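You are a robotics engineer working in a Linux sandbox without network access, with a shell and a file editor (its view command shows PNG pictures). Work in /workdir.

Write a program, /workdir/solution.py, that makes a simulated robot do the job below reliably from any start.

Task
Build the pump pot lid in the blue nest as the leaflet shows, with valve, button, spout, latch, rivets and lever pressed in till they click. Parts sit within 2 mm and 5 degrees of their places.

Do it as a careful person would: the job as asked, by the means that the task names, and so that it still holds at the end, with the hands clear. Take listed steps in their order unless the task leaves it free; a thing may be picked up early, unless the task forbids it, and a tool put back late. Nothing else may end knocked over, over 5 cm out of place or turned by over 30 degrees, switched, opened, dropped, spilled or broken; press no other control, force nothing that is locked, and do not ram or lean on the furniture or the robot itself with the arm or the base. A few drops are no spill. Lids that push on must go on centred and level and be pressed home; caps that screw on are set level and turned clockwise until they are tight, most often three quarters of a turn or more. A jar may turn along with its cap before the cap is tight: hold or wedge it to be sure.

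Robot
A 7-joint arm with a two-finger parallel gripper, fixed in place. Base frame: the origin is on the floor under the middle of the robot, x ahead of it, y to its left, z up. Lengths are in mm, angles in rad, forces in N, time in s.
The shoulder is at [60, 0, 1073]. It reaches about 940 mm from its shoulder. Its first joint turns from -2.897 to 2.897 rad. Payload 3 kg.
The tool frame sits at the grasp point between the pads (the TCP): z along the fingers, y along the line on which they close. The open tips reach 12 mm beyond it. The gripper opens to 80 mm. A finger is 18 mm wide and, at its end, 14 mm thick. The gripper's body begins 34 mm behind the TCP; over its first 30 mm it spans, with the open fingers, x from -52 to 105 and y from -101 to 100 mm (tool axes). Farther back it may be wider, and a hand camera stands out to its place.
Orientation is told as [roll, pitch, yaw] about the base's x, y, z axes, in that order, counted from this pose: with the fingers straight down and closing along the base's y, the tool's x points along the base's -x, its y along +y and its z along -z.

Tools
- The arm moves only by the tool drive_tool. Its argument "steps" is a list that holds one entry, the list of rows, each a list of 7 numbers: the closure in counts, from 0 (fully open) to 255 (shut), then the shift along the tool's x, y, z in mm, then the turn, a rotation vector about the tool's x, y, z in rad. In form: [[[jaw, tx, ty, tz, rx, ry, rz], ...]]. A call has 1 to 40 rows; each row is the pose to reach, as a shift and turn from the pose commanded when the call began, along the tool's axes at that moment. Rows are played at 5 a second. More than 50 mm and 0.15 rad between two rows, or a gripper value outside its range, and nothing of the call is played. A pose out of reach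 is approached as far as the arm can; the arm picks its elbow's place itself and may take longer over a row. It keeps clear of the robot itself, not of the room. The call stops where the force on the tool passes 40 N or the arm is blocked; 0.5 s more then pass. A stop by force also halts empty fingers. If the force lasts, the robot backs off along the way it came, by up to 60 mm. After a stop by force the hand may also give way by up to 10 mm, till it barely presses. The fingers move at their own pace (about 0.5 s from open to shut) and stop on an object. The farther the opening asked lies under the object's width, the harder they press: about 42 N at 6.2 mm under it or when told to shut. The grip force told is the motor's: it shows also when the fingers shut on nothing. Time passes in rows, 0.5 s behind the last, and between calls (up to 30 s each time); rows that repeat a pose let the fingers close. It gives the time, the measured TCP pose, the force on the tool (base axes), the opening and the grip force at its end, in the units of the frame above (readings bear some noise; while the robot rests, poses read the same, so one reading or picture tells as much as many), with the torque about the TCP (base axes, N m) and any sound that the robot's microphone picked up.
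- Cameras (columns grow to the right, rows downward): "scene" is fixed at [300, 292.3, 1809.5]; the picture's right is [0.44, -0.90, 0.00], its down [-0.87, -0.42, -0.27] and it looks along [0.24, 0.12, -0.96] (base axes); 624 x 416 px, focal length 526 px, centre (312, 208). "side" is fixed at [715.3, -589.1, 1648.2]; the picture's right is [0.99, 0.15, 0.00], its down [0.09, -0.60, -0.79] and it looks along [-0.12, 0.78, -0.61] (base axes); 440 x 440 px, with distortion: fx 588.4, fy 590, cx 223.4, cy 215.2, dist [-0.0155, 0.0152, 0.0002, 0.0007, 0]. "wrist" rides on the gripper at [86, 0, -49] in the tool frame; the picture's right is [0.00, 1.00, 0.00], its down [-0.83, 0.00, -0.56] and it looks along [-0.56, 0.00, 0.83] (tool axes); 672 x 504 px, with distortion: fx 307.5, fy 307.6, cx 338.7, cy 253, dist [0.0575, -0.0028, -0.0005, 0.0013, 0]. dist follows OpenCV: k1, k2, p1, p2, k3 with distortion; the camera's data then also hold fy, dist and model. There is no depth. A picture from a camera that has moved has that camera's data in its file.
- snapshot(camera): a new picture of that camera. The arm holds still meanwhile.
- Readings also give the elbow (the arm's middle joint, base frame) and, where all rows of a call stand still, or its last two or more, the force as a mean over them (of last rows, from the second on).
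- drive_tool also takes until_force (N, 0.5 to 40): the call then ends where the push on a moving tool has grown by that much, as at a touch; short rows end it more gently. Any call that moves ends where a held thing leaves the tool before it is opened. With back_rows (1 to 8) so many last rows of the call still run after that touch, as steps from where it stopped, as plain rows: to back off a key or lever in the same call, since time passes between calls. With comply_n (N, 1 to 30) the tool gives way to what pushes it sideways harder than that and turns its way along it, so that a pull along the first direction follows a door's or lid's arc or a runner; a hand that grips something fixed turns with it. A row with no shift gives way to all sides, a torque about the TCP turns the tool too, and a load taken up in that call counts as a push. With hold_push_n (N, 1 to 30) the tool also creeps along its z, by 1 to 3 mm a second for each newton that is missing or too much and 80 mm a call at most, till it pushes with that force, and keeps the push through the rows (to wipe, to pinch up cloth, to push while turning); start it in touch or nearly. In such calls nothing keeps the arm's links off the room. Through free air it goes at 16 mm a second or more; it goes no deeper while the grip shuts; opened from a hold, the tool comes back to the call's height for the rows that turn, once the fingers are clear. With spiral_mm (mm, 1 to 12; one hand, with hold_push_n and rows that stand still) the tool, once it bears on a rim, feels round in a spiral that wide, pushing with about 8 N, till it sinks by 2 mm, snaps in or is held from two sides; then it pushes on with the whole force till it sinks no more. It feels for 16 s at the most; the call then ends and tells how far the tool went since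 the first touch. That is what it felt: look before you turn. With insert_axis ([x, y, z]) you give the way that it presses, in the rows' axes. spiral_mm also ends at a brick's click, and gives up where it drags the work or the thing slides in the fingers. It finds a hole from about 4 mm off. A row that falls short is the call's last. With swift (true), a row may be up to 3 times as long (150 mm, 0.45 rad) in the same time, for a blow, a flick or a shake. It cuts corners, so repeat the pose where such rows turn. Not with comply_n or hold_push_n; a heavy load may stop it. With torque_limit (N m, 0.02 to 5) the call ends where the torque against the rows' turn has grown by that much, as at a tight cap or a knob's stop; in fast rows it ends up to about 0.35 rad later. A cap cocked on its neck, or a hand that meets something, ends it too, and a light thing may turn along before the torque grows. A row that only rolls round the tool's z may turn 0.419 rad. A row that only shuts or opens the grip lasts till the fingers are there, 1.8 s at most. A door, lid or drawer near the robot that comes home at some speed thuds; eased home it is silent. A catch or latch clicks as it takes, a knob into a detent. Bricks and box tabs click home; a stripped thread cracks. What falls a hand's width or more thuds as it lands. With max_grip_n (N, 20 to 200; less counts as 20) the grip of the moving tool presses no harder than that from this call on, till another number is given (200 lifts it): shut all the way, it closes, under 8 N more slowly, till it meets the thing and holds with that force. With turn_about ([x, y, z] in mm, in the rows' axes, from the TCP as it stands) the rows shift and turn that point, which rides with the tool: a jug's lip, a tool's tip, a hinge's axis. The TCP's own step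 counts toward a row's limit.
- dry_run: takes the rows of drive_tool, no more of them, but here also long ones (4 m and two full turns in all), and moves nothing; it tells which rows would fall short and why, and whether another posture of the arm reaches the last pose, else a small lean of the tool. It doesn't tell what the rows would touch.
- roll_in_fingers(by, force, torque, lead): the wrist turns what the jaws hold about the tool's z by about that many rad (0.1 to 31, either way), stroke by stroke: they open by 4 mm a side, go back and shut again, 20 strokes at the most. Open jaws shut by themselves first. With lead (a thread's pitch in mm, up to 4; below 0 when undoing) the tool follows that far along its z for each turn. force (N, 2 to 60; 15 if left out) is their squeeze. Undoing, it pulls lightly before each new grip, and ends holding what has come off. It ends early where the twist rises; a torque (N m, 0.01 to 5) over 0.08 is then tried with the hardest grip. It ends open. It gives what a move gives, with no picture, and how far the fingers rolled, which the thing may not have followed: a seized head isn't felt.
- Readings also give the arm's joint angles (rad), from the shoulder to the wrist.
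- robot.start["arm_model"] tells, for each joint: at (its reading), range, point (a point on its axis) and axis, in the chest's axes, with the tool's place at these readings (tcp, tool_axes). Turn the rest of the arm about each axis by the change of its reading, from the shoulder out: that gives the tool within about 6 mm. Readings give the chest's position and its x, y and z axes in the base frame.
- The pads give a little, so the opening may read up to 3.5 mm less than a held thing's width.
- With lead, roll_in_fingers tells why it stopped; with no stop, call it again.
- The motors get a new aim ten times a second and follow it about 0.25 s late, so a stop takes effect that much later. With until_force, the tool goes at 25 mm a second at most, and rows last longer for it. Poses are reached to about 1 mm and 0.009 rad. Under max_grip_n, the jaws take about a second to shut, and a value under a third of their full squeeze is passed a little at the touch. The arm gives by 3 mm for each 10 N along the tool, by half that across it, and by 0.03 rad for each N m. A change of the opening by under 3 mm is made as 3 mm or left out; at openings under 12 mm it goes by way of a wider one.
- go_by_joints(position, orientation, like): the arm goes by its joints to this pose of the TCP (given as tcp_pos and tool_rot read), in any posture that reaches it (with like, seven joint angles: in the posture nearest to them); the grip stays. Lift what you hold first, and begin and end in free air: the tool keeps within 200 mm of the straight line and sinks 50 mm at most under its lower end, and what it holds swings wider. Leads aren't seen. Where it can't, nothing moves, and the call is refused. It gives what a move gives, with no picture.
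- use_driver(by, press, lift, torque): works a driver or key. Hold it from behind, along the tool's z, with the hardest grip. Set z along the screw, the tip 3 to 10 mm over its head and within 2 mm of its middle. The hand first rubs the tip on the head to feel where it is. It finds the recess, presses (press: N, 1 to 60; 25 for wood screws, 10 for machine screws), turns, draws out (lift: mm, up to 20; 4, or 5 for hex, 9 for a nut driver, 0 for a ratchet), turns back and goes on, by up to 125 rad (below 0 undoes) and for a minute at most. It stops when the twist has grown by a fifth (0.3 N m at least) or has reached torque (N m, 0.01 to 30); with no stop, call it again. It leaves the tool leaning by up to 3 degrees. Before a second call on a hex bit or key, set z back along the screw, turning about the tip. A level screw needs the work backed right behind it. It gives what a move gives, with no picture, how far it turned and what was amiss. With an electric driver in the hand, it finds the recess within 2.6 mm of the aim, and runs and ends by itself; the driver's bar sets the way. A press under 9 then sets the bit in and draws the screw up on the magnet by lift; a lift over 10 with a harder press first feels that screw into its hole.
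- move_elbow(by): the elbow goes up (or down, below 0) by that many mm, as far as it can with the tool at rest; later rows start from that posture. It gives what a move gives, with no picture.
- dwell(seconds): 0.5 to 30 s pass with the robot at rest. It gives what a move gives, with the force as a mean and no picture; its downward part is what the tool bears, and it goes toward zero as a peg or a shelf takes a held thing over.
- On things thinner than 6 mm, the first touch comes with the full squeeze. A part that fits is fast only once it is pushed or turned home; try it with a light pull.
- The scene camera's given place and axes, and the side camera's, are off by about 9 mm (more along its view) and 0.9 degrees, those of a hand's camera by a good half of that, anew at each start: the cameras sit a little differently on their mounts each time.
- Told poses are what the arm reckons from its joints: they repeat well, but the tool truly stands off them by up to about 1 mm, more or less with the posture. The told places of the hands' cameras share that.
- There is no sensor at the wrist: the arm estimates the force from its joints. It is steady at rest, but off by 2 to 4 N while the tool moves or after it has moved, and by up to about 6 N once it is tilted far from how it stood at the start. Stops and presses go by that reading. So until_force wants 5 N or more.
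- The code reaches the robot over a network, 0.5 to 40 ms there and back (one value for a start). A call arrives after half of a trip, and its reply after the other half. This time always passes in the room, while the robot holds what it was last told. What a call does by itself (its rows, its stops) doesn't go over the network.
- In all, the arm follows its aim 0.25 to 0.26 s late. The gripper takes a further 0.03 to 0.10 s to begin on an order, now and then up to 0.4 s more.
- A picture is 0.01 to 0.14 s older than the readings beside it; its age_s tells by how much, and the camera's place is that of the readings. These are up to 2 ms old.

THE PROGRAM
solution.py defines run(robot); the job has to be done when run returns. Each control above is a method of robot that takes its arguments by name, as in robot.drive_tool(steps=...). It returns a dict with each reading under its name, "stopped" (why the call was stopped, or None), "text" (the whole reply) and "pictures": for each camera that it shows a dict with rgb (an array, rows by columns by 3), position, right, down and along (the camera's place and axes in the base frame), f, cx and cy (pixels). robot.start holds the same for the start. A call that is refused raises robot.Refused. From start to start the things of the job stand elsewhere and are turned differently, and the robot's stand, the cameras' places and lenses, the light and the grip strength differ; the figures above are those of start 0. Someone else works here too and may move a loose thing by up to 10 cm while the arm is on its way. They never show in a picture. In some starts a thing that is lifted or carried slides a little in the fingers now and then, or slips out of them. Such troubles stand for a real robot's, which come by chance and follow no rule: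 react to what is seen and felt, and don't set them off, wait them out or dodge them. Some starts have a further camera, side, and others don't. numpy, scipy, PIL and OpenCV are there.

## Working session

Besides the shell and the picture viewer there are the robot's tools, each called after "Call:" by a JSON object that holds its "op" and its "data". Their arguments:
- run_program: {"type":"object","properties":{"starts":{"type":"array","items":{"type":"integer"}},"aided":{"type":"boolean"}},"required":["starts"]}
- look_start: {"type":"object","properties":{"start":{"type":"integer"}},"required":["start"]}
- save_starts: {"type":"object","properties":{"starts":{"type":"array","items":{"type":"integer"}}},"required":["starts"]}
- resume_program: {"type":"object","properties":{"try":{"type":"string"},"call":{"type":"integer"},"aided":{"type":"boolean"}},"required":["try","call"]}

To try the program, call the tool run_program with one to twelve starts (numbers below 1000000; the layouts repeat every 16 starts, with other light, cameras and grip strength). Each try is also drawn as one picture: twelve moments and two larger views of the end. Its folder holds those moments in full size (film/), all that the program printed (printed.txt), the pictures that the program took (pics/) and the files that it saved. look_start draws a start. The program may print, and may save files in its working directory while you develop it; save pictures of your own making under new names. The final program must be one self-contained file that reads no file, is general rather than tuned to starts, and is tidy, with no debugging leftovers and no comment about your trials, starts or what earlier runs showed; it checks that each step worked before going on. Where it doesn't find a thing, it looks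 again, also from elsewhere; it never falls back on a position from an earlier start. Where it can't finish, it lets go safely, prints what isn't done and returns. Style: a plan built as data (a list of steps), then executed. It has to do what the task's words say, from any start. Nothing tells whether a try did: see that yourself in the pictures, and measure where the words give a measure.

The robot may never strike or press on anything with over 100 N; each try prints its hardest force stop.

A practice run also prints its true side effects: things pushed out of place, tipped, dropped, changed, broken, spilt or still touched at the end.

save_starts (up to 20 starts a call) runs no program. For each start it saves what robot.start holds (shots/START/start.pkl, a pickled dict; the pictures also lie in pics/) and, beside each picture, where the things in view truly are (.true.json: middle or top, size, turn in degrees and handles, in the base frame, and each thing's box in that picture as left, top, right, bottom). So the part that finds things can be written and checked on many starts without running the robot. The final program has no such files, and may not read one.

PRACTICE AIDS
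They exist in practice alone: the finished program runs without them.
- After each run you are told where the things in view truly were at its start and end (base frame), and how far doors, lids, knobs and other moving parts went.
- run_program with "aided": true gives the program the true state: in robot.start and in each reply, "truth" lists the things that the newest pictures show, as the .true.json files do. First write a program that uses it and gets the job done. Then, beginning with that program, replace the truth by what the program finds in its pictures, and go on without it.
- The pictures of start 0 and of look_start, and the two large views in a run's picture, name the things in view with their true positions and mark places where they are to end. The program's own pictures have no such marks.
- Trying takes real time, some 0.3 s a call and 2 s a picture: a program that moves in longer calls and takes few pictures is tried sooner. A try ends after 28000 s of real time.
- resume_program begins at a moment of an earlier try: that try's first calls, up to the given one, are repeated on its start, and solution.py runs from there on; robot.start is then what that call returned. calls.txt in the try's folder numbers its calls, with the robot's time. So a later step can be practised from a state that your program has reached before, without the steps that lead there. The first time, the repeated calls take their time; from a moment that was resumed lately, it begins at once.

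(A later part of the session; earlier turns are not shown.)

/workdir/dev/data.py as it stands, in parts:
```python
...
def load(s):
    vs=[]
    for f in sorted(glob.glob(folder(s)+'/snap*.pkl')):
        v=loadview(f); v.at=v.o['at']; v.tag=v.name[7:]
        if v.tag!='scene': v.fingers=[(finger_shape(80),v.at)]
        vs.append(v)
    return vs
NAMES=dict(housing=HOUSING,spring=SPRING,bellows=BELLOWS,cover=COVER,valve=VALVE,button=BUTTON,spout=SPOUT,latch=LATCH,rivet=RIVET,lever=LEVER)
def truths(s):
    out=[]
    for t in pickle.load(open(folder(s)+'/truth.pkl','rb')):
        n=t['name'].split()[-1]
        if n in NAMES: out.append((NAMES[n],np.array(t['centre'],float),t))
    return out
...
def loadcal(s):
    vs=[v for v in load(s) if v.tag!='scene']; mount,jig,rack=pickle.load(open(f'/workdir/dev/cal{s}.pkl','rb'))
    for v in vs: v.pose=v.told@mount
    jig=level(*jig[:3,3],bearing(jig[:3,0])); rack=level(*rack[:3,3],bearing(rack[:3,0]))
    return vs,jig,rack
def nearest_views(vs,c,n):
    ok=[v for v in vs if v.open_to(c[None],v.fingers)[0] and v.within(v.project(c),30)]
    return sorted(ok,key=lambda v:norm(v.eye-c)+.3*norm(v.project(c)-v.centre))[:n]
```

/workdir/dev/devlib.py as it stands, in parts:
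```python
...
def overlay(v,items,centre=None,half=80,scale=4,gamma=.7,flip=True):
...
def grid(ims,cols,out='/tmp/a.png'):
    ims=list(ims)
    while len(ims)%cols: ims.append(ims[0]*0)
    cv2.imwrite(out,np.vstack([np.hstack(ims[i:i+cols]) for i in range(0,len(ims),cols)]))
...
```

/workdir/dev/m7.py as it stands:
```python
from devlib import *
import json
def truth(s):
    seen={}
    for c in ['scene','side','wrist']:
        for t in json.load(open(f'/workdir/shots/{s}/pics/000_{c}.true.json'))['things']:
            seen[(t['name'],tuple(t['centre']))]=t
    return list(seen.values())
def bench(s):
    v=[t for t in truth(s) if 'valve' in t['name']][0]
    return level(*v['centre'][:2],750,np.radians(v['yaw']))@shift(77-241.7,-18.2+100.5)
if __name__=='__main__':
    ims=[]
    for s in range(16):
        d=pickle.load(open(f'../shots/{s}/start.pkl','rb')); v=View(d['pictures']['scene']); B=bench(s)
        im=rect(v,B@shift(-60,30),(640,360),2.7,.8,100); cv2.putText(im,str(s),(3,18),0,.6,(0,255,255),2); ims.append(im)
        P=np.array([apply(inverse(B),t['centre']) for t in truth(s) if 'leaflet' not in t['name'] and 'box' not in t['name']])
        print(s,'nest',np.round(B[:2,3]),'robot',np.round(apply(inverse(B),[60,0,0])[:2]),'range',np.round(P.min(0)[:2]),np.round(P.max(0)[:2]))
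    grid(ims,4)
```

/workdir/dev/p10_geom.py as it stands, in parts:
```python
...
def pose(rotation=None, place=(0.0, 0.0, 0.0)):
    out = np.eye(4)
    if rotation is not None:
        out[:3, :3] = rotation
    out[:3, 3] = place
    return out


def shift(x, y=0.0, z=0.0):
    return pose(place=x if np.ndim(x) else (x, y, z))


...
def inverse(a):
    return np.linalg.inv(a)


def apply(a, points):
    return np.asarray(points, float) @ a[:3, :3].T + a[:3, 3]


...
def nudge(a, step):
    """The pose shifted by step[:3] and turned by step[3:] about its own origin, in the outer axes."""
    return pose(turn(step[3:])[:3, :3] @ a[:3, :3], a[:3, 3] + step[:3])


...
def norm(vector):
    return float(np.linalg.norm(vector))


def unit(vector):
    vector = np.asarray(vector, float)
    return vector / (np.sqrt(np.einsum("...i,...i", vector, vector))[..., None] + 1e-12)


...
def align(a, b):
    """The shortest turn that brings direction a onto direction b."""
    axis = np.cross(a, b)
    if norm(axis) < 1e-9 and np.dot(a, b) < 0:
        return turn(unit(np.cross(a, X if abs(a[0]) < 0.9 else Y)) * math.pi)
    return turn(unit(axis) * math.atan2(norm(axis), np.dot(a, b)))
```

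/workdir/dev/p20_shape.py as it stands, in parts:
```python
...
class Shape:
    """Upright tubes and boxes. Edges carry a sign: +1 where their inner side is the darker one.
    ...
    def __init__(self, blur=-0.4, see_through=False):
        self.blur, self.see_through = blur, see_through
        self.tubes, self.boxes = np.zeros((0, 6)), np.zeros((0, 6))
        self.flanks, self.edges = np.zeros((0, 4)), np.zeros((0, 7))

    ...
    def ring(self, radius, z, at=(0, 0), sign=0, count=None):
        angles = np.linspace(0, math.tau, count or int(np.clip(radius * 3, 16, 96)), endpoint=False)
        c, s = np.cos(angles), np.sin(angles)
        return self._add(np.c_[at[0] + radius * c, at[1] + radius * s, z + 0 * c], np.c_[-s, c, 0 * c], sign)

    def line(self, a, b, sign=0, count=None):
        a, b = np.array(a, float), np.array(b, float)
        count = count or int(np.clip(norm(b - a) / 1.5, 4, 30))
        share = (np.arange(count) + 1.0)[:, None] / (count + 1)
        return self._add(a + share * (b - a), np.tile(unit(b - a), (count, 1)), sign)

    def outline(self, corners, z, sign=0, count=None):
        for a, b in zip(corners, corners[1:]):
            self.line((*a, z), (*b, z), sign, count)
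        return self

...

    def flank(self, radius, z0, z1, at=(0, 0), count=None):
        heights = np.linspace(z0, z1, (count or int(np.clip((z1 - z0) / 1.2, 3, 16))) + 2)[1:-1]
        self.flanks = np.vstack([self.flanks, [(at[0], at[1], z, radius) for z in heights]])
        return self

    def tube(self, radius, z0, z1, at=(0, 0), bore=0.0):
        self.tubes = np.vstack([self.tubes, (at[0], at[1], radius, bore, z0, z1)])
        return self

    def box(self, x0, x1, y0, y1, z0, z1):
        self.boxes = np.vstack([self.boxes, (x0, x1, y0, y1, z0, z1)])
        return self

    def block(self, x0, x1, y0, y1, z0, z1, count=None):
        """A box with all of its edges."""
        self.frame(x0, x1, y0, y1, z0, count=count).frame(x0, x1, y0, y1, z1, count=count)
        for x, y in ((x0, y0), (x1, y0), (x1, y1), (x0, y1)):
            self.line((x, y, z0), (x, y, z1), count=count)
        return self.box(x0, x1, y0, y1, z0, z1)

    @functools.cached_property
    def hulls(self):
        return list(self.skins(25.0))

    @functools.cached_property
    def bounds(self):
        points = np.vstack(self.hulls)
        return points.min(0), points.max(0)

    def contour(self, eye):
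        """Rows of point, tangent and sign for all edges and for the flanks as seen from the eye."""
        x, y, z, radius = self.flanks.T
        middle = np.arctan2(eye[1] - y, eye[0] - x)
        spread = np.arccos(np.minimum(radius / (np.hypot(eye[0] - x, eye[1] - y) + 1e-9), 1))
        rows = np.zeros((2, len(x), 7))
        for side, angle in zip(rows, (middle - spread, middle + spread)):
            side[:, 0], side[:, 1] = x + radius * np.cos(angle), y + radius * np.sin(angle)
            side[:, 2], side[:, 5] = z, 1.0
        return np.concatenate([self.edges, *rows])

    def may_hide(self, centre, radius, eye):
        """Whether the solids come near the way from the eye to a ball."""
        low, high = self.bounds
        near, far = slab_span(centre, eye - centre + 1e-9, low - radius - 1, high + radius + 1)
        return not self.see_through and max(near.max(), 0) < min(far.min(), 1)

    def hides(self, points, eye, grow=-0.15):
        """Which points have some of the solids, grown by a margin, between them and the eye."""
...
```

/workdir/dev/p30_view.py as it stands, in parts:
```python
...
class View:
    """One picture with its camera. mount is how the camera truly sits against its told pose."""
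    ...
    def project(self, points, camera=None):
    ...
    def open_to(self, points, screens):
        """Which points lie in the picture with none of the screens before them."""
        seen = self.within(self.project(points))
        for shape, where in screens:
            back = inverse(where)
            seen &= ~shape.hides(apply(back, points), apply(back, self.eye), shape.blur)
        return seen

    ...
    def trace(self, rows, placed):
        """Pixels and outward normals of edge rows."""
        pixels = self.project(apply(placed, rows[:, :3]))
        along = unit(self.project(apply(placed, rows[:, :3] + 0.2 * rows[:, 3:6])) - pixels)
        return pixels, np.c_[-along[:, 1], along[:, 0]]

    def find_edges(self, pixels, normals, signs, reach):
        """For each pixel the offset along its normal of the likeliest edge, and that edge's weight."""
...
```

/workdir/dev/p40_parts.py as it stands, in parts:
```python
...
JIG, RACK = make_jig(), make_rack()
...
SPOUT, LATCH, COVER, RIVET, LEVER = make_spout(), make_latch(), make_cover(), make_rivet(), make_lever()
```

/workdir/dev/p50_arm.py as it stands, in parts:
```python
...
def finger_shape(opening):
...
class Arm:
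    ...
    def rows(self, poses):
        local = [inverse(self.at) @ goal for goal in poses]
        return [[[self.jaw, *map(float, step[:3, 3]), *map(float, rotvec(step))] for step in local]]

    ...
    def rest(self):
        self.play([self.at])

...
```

View /workdir/runs/008_start5/film.png

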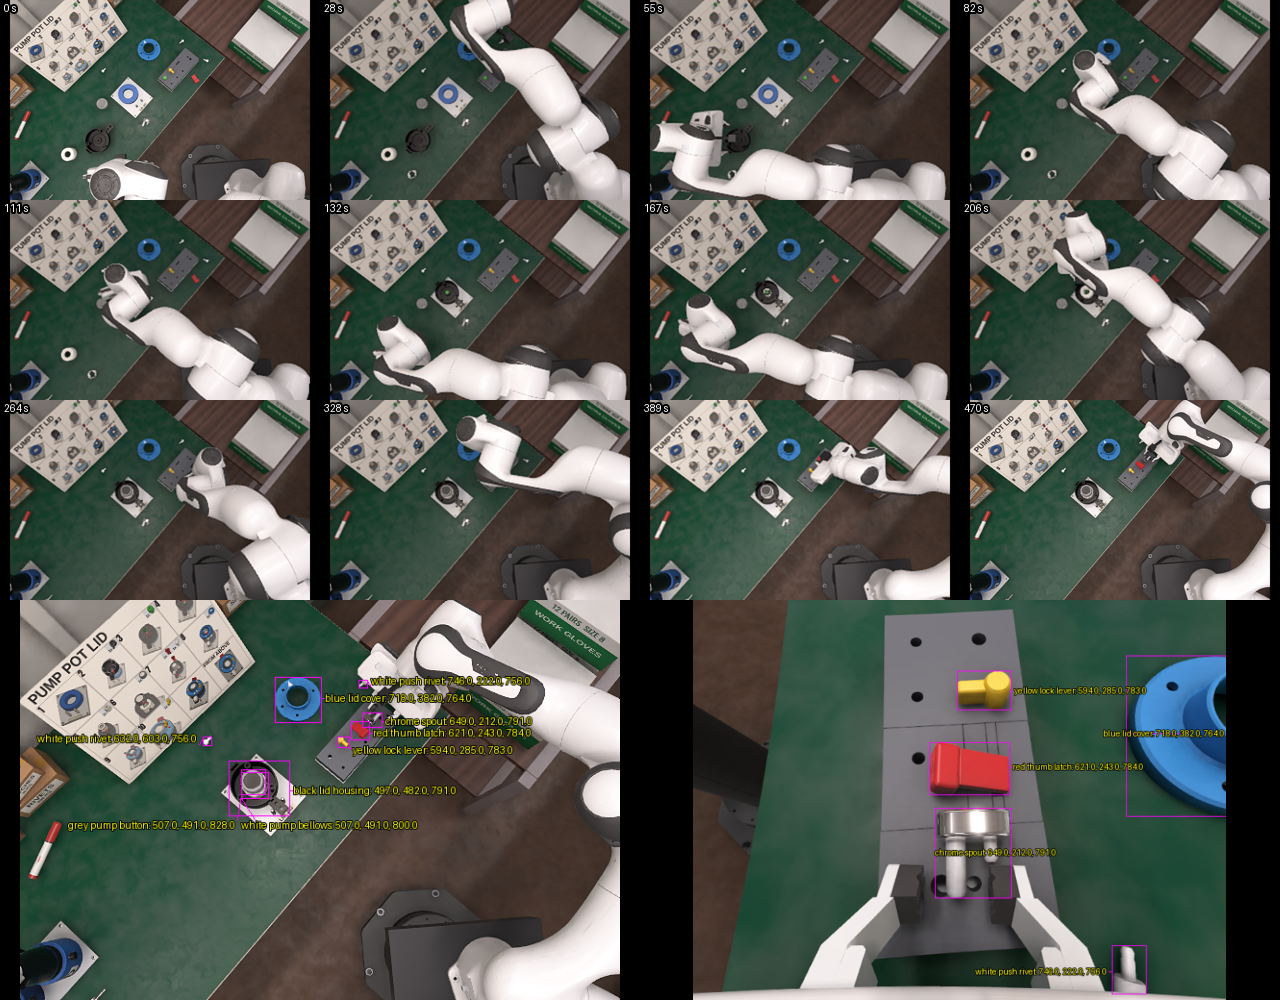

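```bash
cd /workdir/dev; cat > show.py <<'E'
from data import *
NAMES.update(jig=JIG,rack=RACK)
def lv(f):
    o=pickle.load(open(f,'rb')); v=View(o['picture']); v.pose=o['pose']; v.tool=o['tool']; v.fingers=[(finger_shape(round(o['opening'])),v.tool)]; v.name=os.path.basename(f)[:-4]
    v.items=[(NAMES[n],w) for n,w in o['items']]; return v
def tile(v,size=400,k=1.5,marks=True):
    p,w=v.items[0]; m=apply(w,p.middle); half=max(45,k*p.radius*v.focal[0]/norm(m-v.eye))
    items=[(q.shape,x,[(r.shape,y) for r,y in v.items if r is not q]) for q,x in v.items] if marks else []
    im=overlay(v,items,v.project(m),half,size/2/half); return cv2.resize(im,(size,size))
if __name__=='__main__':
    run=glob.glob(f'/workdir/runs/{sys.argv[1]}')[0]; fs=[f for a in sys.argv[2:] for f in sorted(glob.glob(f'{run}/v{a}*.pkl'))]
    n=len(fs); cols=min(n,4 if n>6 or n==4 else 3)
    grid([tile(lv(f),int(os.environ.get('S',320 if n>3 else 420)),float(os.environ.get('K',1.6)),not os.environ.get('RAW')) for f in fs],cols)
E
ls ../runs/008_start5/*.pkl | xargs -n1 basename | tr '\n' ' '; sed -n 53,62p ../runs/008_start5/printed.txt | cut -c1-200; python show.py 008_start5 '*aim'
```

```text
v009inspect.pkl v010inspect.pkl v011hover.pkl v012aim.pkl v013seated.pkl v014seated.pkl v015inspect.pkl v016inspect.pkl v017hover.pkl v018aim.pkl v019seated.pkl v020seated.pkl v021inspect.pkl v022inspect.pkl v023hover.pkl v024aim.pkl v025seated.pkl v026seated.pkl v027inspect.pkl v028inspect.pkl v029hover.pkl v030aim.pkl v031seated.pkl v032seated.pkl v033inspect.pkl v034inspect.pkl v035hover.pkl v036aim.pkl v037seated.pkl v038seated.pkl v039inspect.pkl v040inspect.pkl v041hover.pkl v043inspect.pkl v044inspect.pkl v045hover.pkl v046aim.pkl v047inspect.pkl v048inspect.pkl v051inspect.pkl v052inspect.pkl v053hover.pkl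 v055inspect.pkl v056inspect.pkl v057hover.pkl v058aim.pkl v059inspect.pkl v060inspect.pkl v061hover.pkl v063inspect.pkl v064inspect.pkl v065hover.pkl v066aim.pkl v067inspect.pkl v068inspect.pkl v069hover.pkl  down 2.4 True [1.2 1.3 1.3] ['stops so far: 1, the hardest at 40 N', "stopped in row 4: the force on the tool changed by as much as was asked; the commanded pose now lies on the row's line, as far al
 press 1.0 False [-1.3 -2.8 19.3] ['heard: snap', 'stops so far: 1, the hardest at 40 N']
 eased 1.0 [ 1.8  1.9 11.1]
 touch 1.28 True [1.  0.7 0.5] ['stops so far: 1, the hardest at 40 N', "stopped in row 1: the force on the tool changed by as much as was asked; the commanded pose now lies on the row's line, as far 
 push 1.08 False [-5.1 -3.9 24.2] ['stops so far: 1, the hardest at 40 N']
 eased 1.18 [-0.9  2.  12.2]
 SEATED button 0.64 [ 1.29  0.88  2.73  0.01 -0.02  0.33]
inspect latch 0.69 [ 0.6  -0.05  0.45 -0.    0.   -0.01]
 move 0.24 w 23.2 lean 0.33 0.0 short 0.15 False
 hover 0.69 [-0.36  0.21  0.02  0.   -0.    0.  ]
```

View /tmp/a.png

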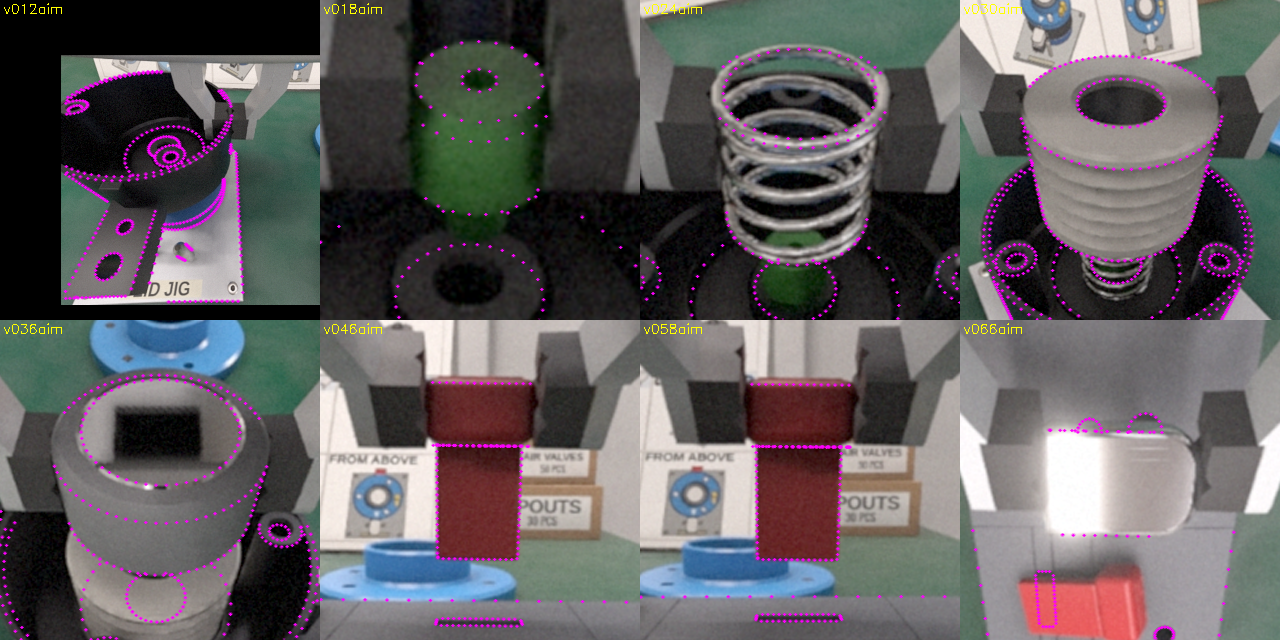

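```bash
cd /workdir/runs/008_start5; sed -n 60,78p printed.txt | cut -c1-150; ls pics | sed -n 80,90p; sed -n 152,190p log.txt | cut -c1-110
```

```text
inspect latch 0.69 [ 0.6  -0.05  0.45 -0.    0.   -0.01]
 move 0.24 w 23.2 lean 0.33 0.0 short 0.15 False
 hover 0.69 [-0.36  0.21  0.02  0.   -0.    0.  ]
 grip 23.2 23.2 [-0.52 -0.46  0.02  0.   -0.    0.01] [0.  0.3 0.4]
 load [0.59 0.63] [ 0.04  0.    0.03  0.    0.   -0.  ] [ 1.83  0.02 -0.24  0.   -0.03  0.  ]
 over [ 0.37  0.54 -0.53  0.   -0.    0.  ] [1.5 0.1 0.4]
 down 0.88 False [1.9 1.1 1. ] ['stops so far: 1, the hardest at 40 N']
 eased 0.88 [1.9 1.1 1. ]
inspect latch 0.72 [ 0.94 -0.43  1.41  0.    0.   -0.  ]
 move 3.04 w 23.2 lean 44.75 -45.0 short 6.16 False
 hover 0.7 [-0.12 -0.14 -0.08  0.    0.    0.  ]
 grip 23.2 23.2 [-0.21 -0.4  -0.86  0.    0.01  0.01] [ 3.4 -0.4  1. ]
 load [0.7 0.8] [ 0.15  0.13  0.44 -0.   -0.01  0.  ] [-0.93  0.07  1.96 -0.01 -0.06  0.  ]
 base 0.82 [-0.24 -0.58  0.35  0.   -0.   -0.  ]
 over [-0.05 -0.36 -0.19  0.    0.01 -0.  ] [-0.1  2.7  0.5]
 down 26.79 True [-0.3  1.6  1.4] ['stops so far: 1, the hardest at 40 N', "stopped in row 4: the force on the tool changed by as much as was asked; t
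 eased 26.79 [-0.3  1.6  1.4]
inspect latch 0.0 [ 2.16 -0.15 -1.61  0.   -0.    0.01]
inspect latch 0.76 [ 0.51 -0.18  0.54  0.    0.01  0.02]
194_wrist.png
210_wrist.json
210_wrist.png
214_wrist.json
214_wrist.png
218_wrist.json
218_wrist.png
221_wrist.json
221_wrist.png
225_wrist.json
225_wrist.png
252.3 [545.5 177.  851.4] [1.3, -0.6, 1.1] 0.0 ['stops so far: 1, the hardest at 40 N']
253.0 [545.6 177.  851.5] [1.7, -0.3, 1.4] 0.0 ['mean force: [1.73, -0.35, 1.29]', 'stops so far: 1, the harde
263.8 [546.  166.8 813.2] [-0.4, 1.3, -0.2] 30.0 ['stops so far: 1, the hardest at 40 N']
264.5 [545.9 167.1 813.4] [-0.2, 1.2, -0.3] 30.0 ['mean force: [-0.29, 1.22, -0.25]', 'stops so far: 1, the ha
266.8 [546.5 167.2 772. ] [1.4, 0.2, 1.3] 30.0 ['stops so far: 1, the hardest at 40 N']
267.7 [545.  167.2 763.9] [0.4, 0.5, 0.0] 30.0 ['stops so far: 1, the hardest at 40 N']
268.7 [545.1 167.1 763.9] [0.0, 0.3, 0.4] 23.2 ['mean force: [-0.06, 0.19, 0.4]', 'stops so far: 1, the hardes
270.4 [545.4 167.4 794. ] [1.3, 0.9, -1.3] 23.2 ['stops so far: 1, the hardest at 40 N']
271.4 [545.4 168.3 806. ] [-0.5, 1.5, 0.0] 23.2 ['stops so far: 1, the hardest at 40 N']
274.7 [284.1 509.3 805.9] [1.3, 2.1, 1.2] 23.2 ['stops so far: 1, the hardest at 40 N']
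277.1 [279.1 511.3 780.5] [1.9, 0.6, 1.5] 23.2 ['stops so far: 1, the hardest at 40 N']
277.8 [279.1 511.2 780.5] [2.1, 0.6, 1.6] 23.2 ['mean force: [2.01, 0.63, 1.52]', 'stops so far: 1, the hardes
279.0 [283.6 510.7 767.1] [1.5, 0.1, 0.4] 23.2 ['stops so far: 1, the hardest at 40 N']
279.7 [283.1 509.6 764.5] [1.9, 1.1, 1.0] 23.2 ['stops so far: 1, the hardest at 40 N']
280.7 [283.1 509.6 764.5] [1.8, 1.0, 0.7] 29.2 ['mean force: [1.84, 0.93, 0.86]', 'stops so far: 1, the hardes
281.4 [283.2 509.1 798.6] [1.1, 1.1, -0.2] 29.2 ['stops so far: 1, the hardest at 40 N']
283.2 [339.7 507.8 842.8] [0.2, 0.5, -0.9] 29.2 ['stops so far: 1, the hardest at 40 N']
284.0 [339.5 507.9 842.5] [0.3, 0.7, -0.9] 29.2 ['mean force: [0.21, 0.65, -0.86]', 'stops so far: 1, the hard
285.9 [284.5 510.8 850.4] [1.0, 0.1, 0.0] 29.2 ['stops so far: 1, the hardest at 40 N']
286.6 [284.4 510.8 850.3] [0.6, 0.0, 0.5] 29.2 ['mean force: [0.79, 0.1, 0.47]', 'stops so far: 1, the hardest
293.1 [279.5 510.2 822. ] [2.1, 1.3, 0.6] 29.2 ['stops so far: 1, the hardest at 40 N']
294.5 [278.4 509.7 816.2] [3.5, 1.7, 1.6] 29.2 ['stops so far: 1, the hardest at 40 N']
295.2 [278.3 509.8 816.4] [3.4, 1.5, 1.5] 29.2 ['mean force: [3.41, 1.57, 1.55]', 'stops so far: 1, the hardes
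297.5 [278.  509.4 775.2] [2.8, 1.2, -0.4] 29.2 ['stops so far: 1, the hardest at 40 N']
298.4 [278.5 509.1 765.7] [3.9, 0.0, 1.3] 29.2 ['stops so far: 1, the hardest at 40 N']
299.4 [278.2 509.2 765.7] [3.4, -0.4, 1.0] 23.2 ['mean force: [3.49, -0.39, 1.1]', 'stops so far: 1, the harde
301.1 [278.7 509.8 796.2] [2.1, 1.7, 0.3] 23.2 ['stops so far: 1, the hardest at 40 N']
302.1 [277.8 509.6 854.3] [2.1, 0.8, 0.4] 23.2 ['stops so far: 1, the hardest at 40 N']
306.9 [623.5 242.7 855.4] [1.6, 3.9, 0.1] 23.2 ['stops so far: 1, the hardest at 40 N']
308.3 [623.9 242.8 834.1] [-0.8, 2.1, 2.3] 23.2 ['stops so far: 1, the hardest at 40 N']
309.0 [623.7 243.  834.2] [-0.7, 2.2, 2.3] 23.2 ['mean force: [-0.72, 2.17, 2.3]', 'stops so far: 1, the harde
310.2 [622.5 241.2 823.6] [-0.1, 2.7, 0.5] 23.2 ['stops so far: 1, the hardest at 40 N']
311.5 [622.3 242.1 819.6] [-0.3, 1.6, 1.4] 23.2 ['stops so far: 1, the hardest at 40 N', "stopped in row 4: th
312.7 [622.3 242.1 819.6] [0.0, 1.4, 0.2] 29.2 ['mean force: [-0.11, 1.52, 0.3]', 'heard: thud', 'stops so far
314.2 [622.3 241.1 853.5] [0.0, 2.3, 1.0] 29.2 ['stops so far: 1, the hardest at 40 N']
318.1 [662.4 277.9 858.4] [2.2, -1.8, -0.4] 29.2 ['stops so far: 1, the hardest at 40 N']
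318.9 [662.6 277.  858.2] [2.2, -1.9, -0.7] 29.2 ['mean force: [2.17, -1.96, -0.69]', 'stops so far: 1, the ha
320.8 [621.2 240.3 869. ] [1.6, -0.8, -0.1] 29.2 ['stops so far: 1, the hardest at 40 N']
321.5 [621.4 240.3 868.8] [1.8, -0.6, -0.1] 29.2 ['mean force: [1.72, -0.58, -0.08]', 'stops so far: 1, the ha
```

```bash
cd /workdir/dev; export OMP_NUM_THREADS=1; python - <<'E'
from data import *
for n in ('latch','spout','rivet'):
  for s in (0,1,3,5,6):
    for p,c,t in truths(s):
        if p.name==n and (n!='rivet' or s==0): print(s,{k:v for k,v in t.items() if k not in('box','name')})
E
S=400 K=1.3 python show.py 008_start5 039 040 041 043 044 045
```

```text
0 {'centre': [763.0, 143.0, 757.0], 'size': [24.0, 14.0, 40.0], 'yaw': -166.0, 'tilt': 90, 'foot_top_z': [750.0, 763.0]}
1 {'centre': [512.0, 330.0, 757.0], 'size': [24.0, 14.0, 40.0], 'yaw': 50.0, 'tilt': 90, 'foot_top_z': [750.0, 763.0]}
3 {'centre': [485.0, 321.0, 757.0], 'size': [24.0, 14.0, 40.0], 'yaw': 99.0, 'tilt': 90, 'foot_top_z': [750.0, 763.0]}
5 {'centre': [557.0, 174.0, 757.0], 'size': [24.0, 14.0, 40.0], 'yaw': -64.0, 'tilt': 90, 'foot_top_z': [750.0, 763.0]}
6 {'centre': [496.0, 399.0, 757.0], 'size': [24.0, 14.0, 40.0], 'yaw': 74.0, 'tilt': 90, 'foot_top_z': [750.0, 763.0]}
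0 {'centre': [552.0, 319.0, 761.0], 'size': [22.0, 33.0, 37.0], 'yaw': -25.0, 'tilt': 90, 'foot_top_z': [750.0, 772.0]}
1 {'centre': [486.0, 303.0, 761.0], 'size': [22.0, 33.0, 37.0], 'yaw': -91.0, 'tilt': 90, 'foot_top_z': [750.0, 772.0]}
3 {'centre': [683.0, 369.0, 761.0], 'size': [22.0, 33.0, 37.0], 'yaw': 41.0, 'tilt': 90, 'foot_top_z': [750.0, 772.0]}
5 {'centre': [366.0, 420.0, 761.0], 'size': [22.0, 33.0, 37.0], 'yaw': 133.0, 'tilt': 90, 'foot_top_z': [750.0, 772.0]}
6 {'centre': [391.0, 312.0, 761.0], 'size': [22.0, 33.0, 37.0], 'yaw': -50.0, 'tilt': 90, 'foot_top_z': [750.0, 772.0]}
0 {'centre': [469.0, 562.0, 756.0], 'size': [13.0, 13.0, 24.0], 'yaw': 108.0, 'tilt': 90, 'foot_top_z': [750.0, 763.0]}
0 {'centre': [640.0, 120.0, 756.0], 'size': [13.0, 13.0, 24.0], 'yaw': 111.0, 'tilt': 90, 'foot_top_z': [750.0, 763.0]}
0 {'centre': [655.0, 303.0, 756.0], 'size': [13.0, 13.0, 24.0], 'yaw': 32.0, 'tilt': 90, 'foot_top_z': [750.0, 763.0]}
```

View /tmp/a.png

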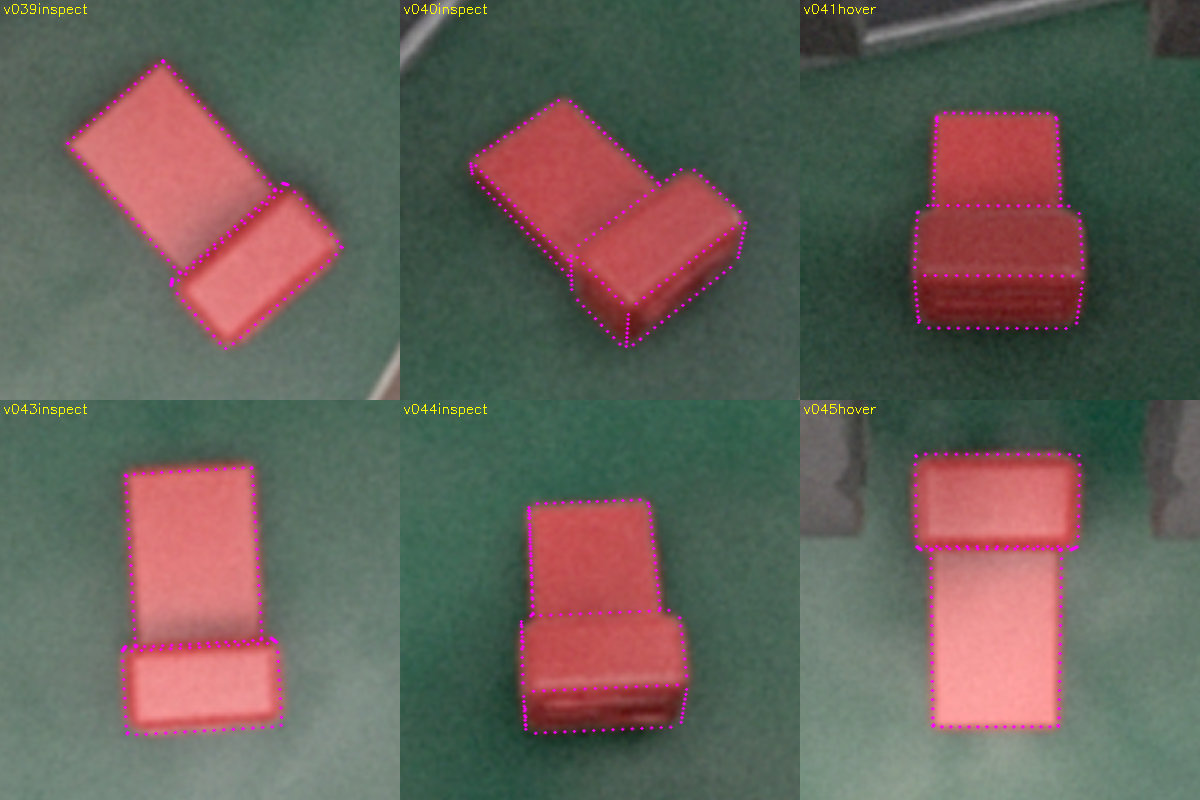

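```bash
cd /workdir/dev; export OMP_NUM_THREADS=1; RAW=1 S=330 K=1.15 python show.py 008_start5 059 060 061 063 064 065 067 069
```

```text
(no output)
```

View /tmp/a.png

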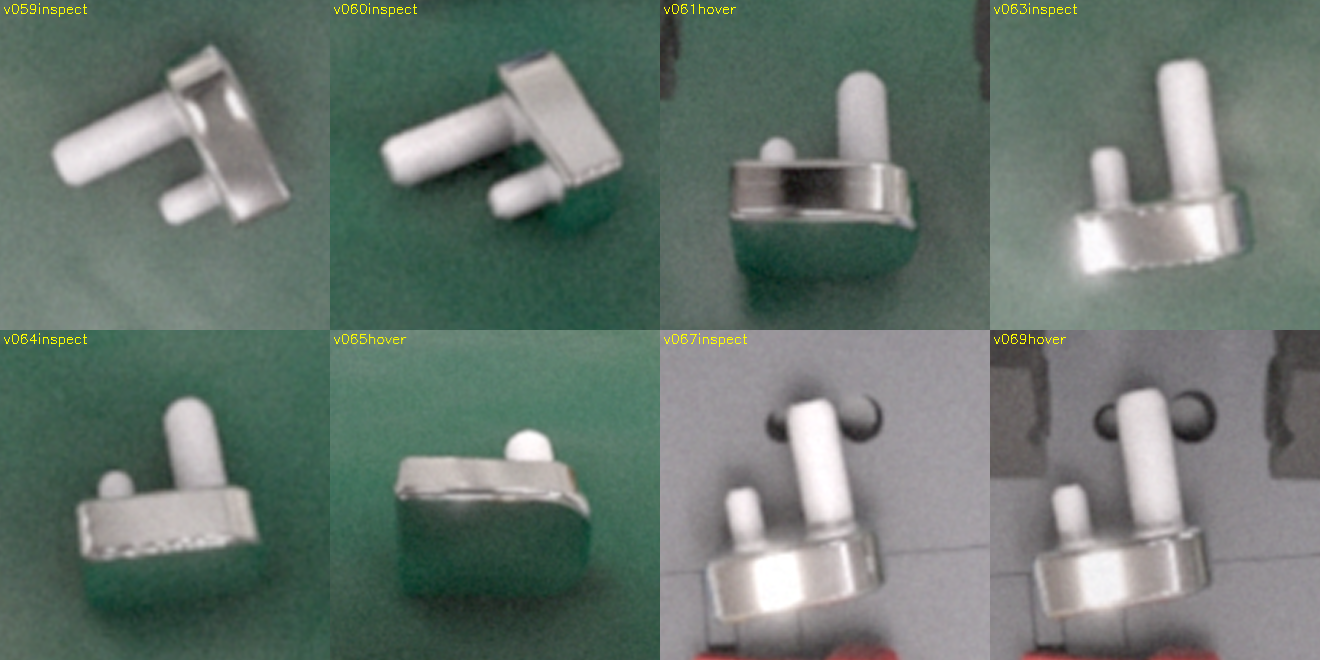

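```bash
cd /workdir/dev; export OMP_NUM_THREADS=1; cat > ed.py <<'E'
def sub(f,a,b,n=1):
    s=open(f).read(); assert a in s,(f,a); open(f,'w').write(s.replace(a,b,n))
def between(f,a,b,new):
    s=open(f).read(); i=s.index(a); j=s.index(b,i) if b else len(s); open(f,'w').write(s[:i]+new+s[j:])
E
python - <<'E'
from ed import *
sub('p20_shape.py','self.flanks, self.edges = np.zeros((0, 4)), np.zeros((0, 7))','self.rods, self.edges = np.zeros((0, 7)), np.zeros((0, 7))')
between('p20_shape.py','    def flank(','    def tube(','''    def rod(self, radius, a, b, count=None):
        """A rounded surface about the line from a to b, whose outline depends on where it is seen from."""
        a, b = np.array(a, float), np.array(b, float)
        points = np.linspace(a, b, (count or int(np.clip(norm(b - a) / 1.2, 3, 16))) + 2)[1:-1]
        self.rods = np.vstack([self.rods, [(*point, *unit(b - a), radius) for point in points]])
        return self

    def flank(self, radius, z0, z1, at=(0, 0), count=None):
        return self.rod(radius, (*at, z0), (*at, z1), count)

''')
sub('p20_shape.py','''    @functools.cached_property
    def hulls''','''    def pillow(self, radius, x0, x1, y0, y1, z0, z1, count=None):
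        """A box with rounded edges."""
        outer = np.array([(x0, x1), (y0, y1), (z0, z1)], float)
        inner = outer + (radius, -radius)
        for a, b in itertools.combinations(itertools.product(*inner), 2):
            if np.count_nonzero(np.subtract(a, b)) == 1:
                self.rod(radius, a, b, count)
        for axis in range(3):
            self.box(*np.where(np.arange(3)[:, None] == axis, outer, inner).ravel())
        return self

    @functools.cached_property
    def hulls''')
between('p20_shape.py','        """Rows of point, tangent and sign for all','    def may_hide','''        """Rows of point, tangent and sign for all edges and for the rods' outlines as seen from the eye."""
        points, axes, radius = self.rods[:, :3], self.rods[:, 3:6], self.rods[:, 6:]
        toward = eye - points - axes * ((eye - points) * axes).sum(1)[:, None]
        cosine = np.minimum(radius / (np.linalg.norm(toward, axis=1)[:, None] + 1e-9), 1)
        forward, aside = unit(toward) * cosine, np.cross(axes, unit(toward)) * np.sqrt(1 - cosine ** 2)
        return np.concatenate([self.edges, *(np.c_[points + radius * (forward + side * aside), axes, 0 * radius]
                                             for side in (-1, 1))])

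''')
E
cat > meas.py <<'E'
from show import *
def measure2(groups,make,p0,free,reaches=(3,2,2,2),spread=(2,2,.25,.004,.004,.1)):
    """groups: list of [views, pose, spread or None]"""
    p=dict(p0); n=len(free); G=len(groups); S=np.zeros((G,6))
    for reach in reaches:
        shape=make(p); marks=[]
        for g,(vs,T,sp) in enumerate(groups):
            W=nudge(T,S[g]); m=[]
            for v in vs:
                eye=apply(inverse(W),v.eye); rows=shape.contour(eye); idx=np.flatnonzero(~shape.hides(rows[:,:3],eye)&v.open_to(apply(W,rows[:,:3]),v.fingers+getattr(v,'others',[])))
                if len(idx)==0: continue
                px,nr=v.trace(rows[idx],W); off,w=v.find_edges(px,nr,rows[idx,6],reach); m.append((v,idx,px+off[:,None]*nr,nr,w))
            marks.append(m)
        def res(shape,g,s):
            W=nudge(groups[g][1],s)
            return np.concatenate([((v.project(apply(W,shape.contour(apply(inverse(W),v.eye))[idx,:3]))-q)*nr).sum(1)*np.sqrt(w) for v,idx,q,nr,w in marks[g]]+[np.zeros(0)])
        for it in range(2):
            shape=make(p); shapes=[make({**p,k:p[k]+1e-3}) for k in free]
            H=np.zeros((n+6*G,)*2); b=np.zeros(n+6*G); rs=[]
            for g in range(G):
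                r=res(shape,g,S[g]); rs.append(r); A=np.zeros((len(r),n+6*G))
                for i,sh in enumerate(shapes): A[:,i]=(res(sh,g,S[g])-r)/1e-3
                for i in range(6): A[:,n+6*g+i]=(res(shape,g,S[g]+np.eye(6)[i]*1e-4)-r)/1e-4
                w=1/(1+(r/.5)**2); H+=A.T@(A*w[:,None]); b+=A.T@(w*r)
                sp=np.array(groups[g][2] or spread)**-2.; sl=slice(n+6*g,n+6*g+6); H[sl,sl]+=np.diag(sp); b[sl]+=sp*S[g]
            H[:n,:n]+=np.eye(n)*1.; d=-np.linalg.solve(H,b)
            for i,k in enumerate(free): p[k]+=d[i]
            S+=d[n:].reshape(G,6)
    sd=np.sqrt(np.diag(np.linalg.inv(H))); r=np.concatenate(rs)
    print('med',np.median(abs(r[r!=0])).round(3),', '.join(f'{k}={p[k]:.2f}±{sd[i]:.2f}' for i,k in enumerate(free)),'mean pose',S.mean(0).round(2))
    return p,[nudge(g[1],s) for g,s in zip(groups,S)]
def groups_of(name,layouts=range(16)):
    out=[]
    for s in layouts:
        vs,jig,rack=loadcal(s); found=pickle.load(open(f'found{s}.pkl','rb'))[0]
        for n,T in found:
            if n==name:
                P=NAMES[n]; m=apply(T,P.middle); rest=max(P.rests,key=lambda r:r[2,:3]@T[2,:3])
                if abs(m[2]-jig[2,3]-apply(rest,P.middle)[2])<1.5 and rest[2,:3]@T[2,:3]>.995:
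                    T=shift(m[0],m[1],jig[2,3]+apply(rest,P.middle)[2])@align(T[:3,:3]@rest[2,:3],Z)@pose(T[:3,:3])@shift(-P.middle)
                    use=nearest_views(vs,m,4)
                    for v in use: v.others=[(JIG.shape,jig),(RACK.shape,rack)]
                    out.append([use,T,None])
    return out
E
cat > k2.py <<'E'
from meas import *
G=groups_of('latch'); print(len(G))
run='/workdir/runs/008_start5/'
for a in (('039inspect','040inspect','041hover'),('043inspect','044inspect','045hover'),('055inspect','056inspect','057hover')):
    vs=[lv(run+f'v{x}.pkl') for x in a]; G.append([vs,vs[0].items[0][1],(2,2,1,.01,.01,.1)])
for x in ('046aim','058aim'):
    v=lv(run+f'v{x}.pkl'); G.append([[v],v.items[0][1],(.7,.7,.7,.01,.01,.01)])
def make(p): return Shape().block(-p['bx'],p['bx'],-2.5,p['by'],-p['L'],0,8).pillow(p['r'],-p['hx'],p['hx'],p['h0'],p['h1'],0,p['hz'],8)
p,_=measure2(G,make,dict(bx=10,by=2.5,L=27,r=1.5,hx=12,h0=-2.5,h1=10.8,hz=12.5),['bx','by','L','r','hx','h0','h1','hz'])
G=groups_of('spout'); print(len(G))
for a in (('059inspect','060inspect','061hover'),('063inspect','064inspect','065hover')):
    vs=[lv(run+f'v{x}.pkl') for x in a]; G.append([vs,vs[0].items[0][1],(2,2,1,.01,.01,.1)])
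def make(p):
    w,f,b,r,h=p['w'],p['f'],p['b'],p['r'],p['h']
    s=Shape().box(-w,w,f+r,b,0,h).box(r-w,w-r,f,f+r,0,h)
    for x in(r-w,w-r): s.tube(r,0,h,(x,f+r)).flank(r,0,h,(x,f+r),6)
    arc=[(w-r+r*math.cos(a),f+r-r*math.sin(a)) for a in np.linspace(0,math.pi/2,5)]
    for z in(0,h): s.outline([(-w,f+r),(-w,b),(w,b),(w,f+r)],z,count=9).outline(arc+[(-x,y) for x,y in arc[::-1]],z,count=1)
    for x in(-w,w): s.line((x,b,0),(x,b,h),count=5)
    for R,L,y in((p['r1'],p['L1'],0),(p['r2'],p['L2'],p['y2'])):
        s.tube(R,1.5-L,0,(0,y)).tube(R-1.3,-L,1.5-L,(0,y)).flank(R,1.5-L,-1,(0,y),10).ring(R-1.3,-L,(0,y),count=16).ring(R,1.5-L,(0,y),count=16)
    return s
p,P=measure2(G,make,dict(w=11,f=-9,b=24,r=8,h=12,r1=4.5,L1=25,r2=3,L2=11,y2=16),['w','f','b','r','h','r1','L1','r2','L2','y2'])
sh=make(p); ims=[]
for g,T in list(zip(G,P))[-2:]:
    for v in g[0]: m=apply(T,SPOUT.middle); half=1.15*SPOUT.radius*307/norm(m-v.eye); ims.append(cv2.resize(overlay(v,[(sh,T)],v.project(m),half,150/half),(300,300)))
grid(ims,3)
E
python k2.py
```

```text
13
med 0.383 bx=9.77±0.02, by=2.63±0.09, L=26.62±0.04, r=3.22±0.10, hx=12.11±0.02, h0=-2.48±0.14, h1=11.91±0.11, hz=13.42±0.04 mean pose [-0.17  0.06  0.07  0.    0.   -0.  ]
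14
med 0.347 w=9.95±0.06, f=-8.98±0.07, b=23.54±0.05, r=8.28±0.22, h=11.52±0.04, r1=4.61±0.02, L1=24.71±0.04, r2=3.10±0.02, L2=10.74±0.04, y2=15.99±0.03 mean pose [-0.02 -0.08  0.15 -0.    0.   -0.  ]
```

```bash
cd /workdir/dev; export OMP_NUM_THREADS=1; python - <<'E'
from meas import *
run='/workdir/runs/008_start5/'
ims=[]
for x in ('040inspect','041hover','044inspect','046aim'):
    v=lv(run+f'v{x}.pkl'); ims.append(tile(v,330,1.1,False))
G=groups_of('latch')
for g in G:
    for v in g[0]:
        e=apply(inverse(g[1]),v.eye); v.side=abs(e[0])/norm(e); v.items=[(LATCH,g[1])]; v.d=norm(e)
best=sorted([v for g in G for v in g[0]],key=lambda v:-v.side/v.d)[:4]
ims+=[tile(v,330,1.1,False) for v in best]
grid(ims,4)
E
```

```text
(no output)
```

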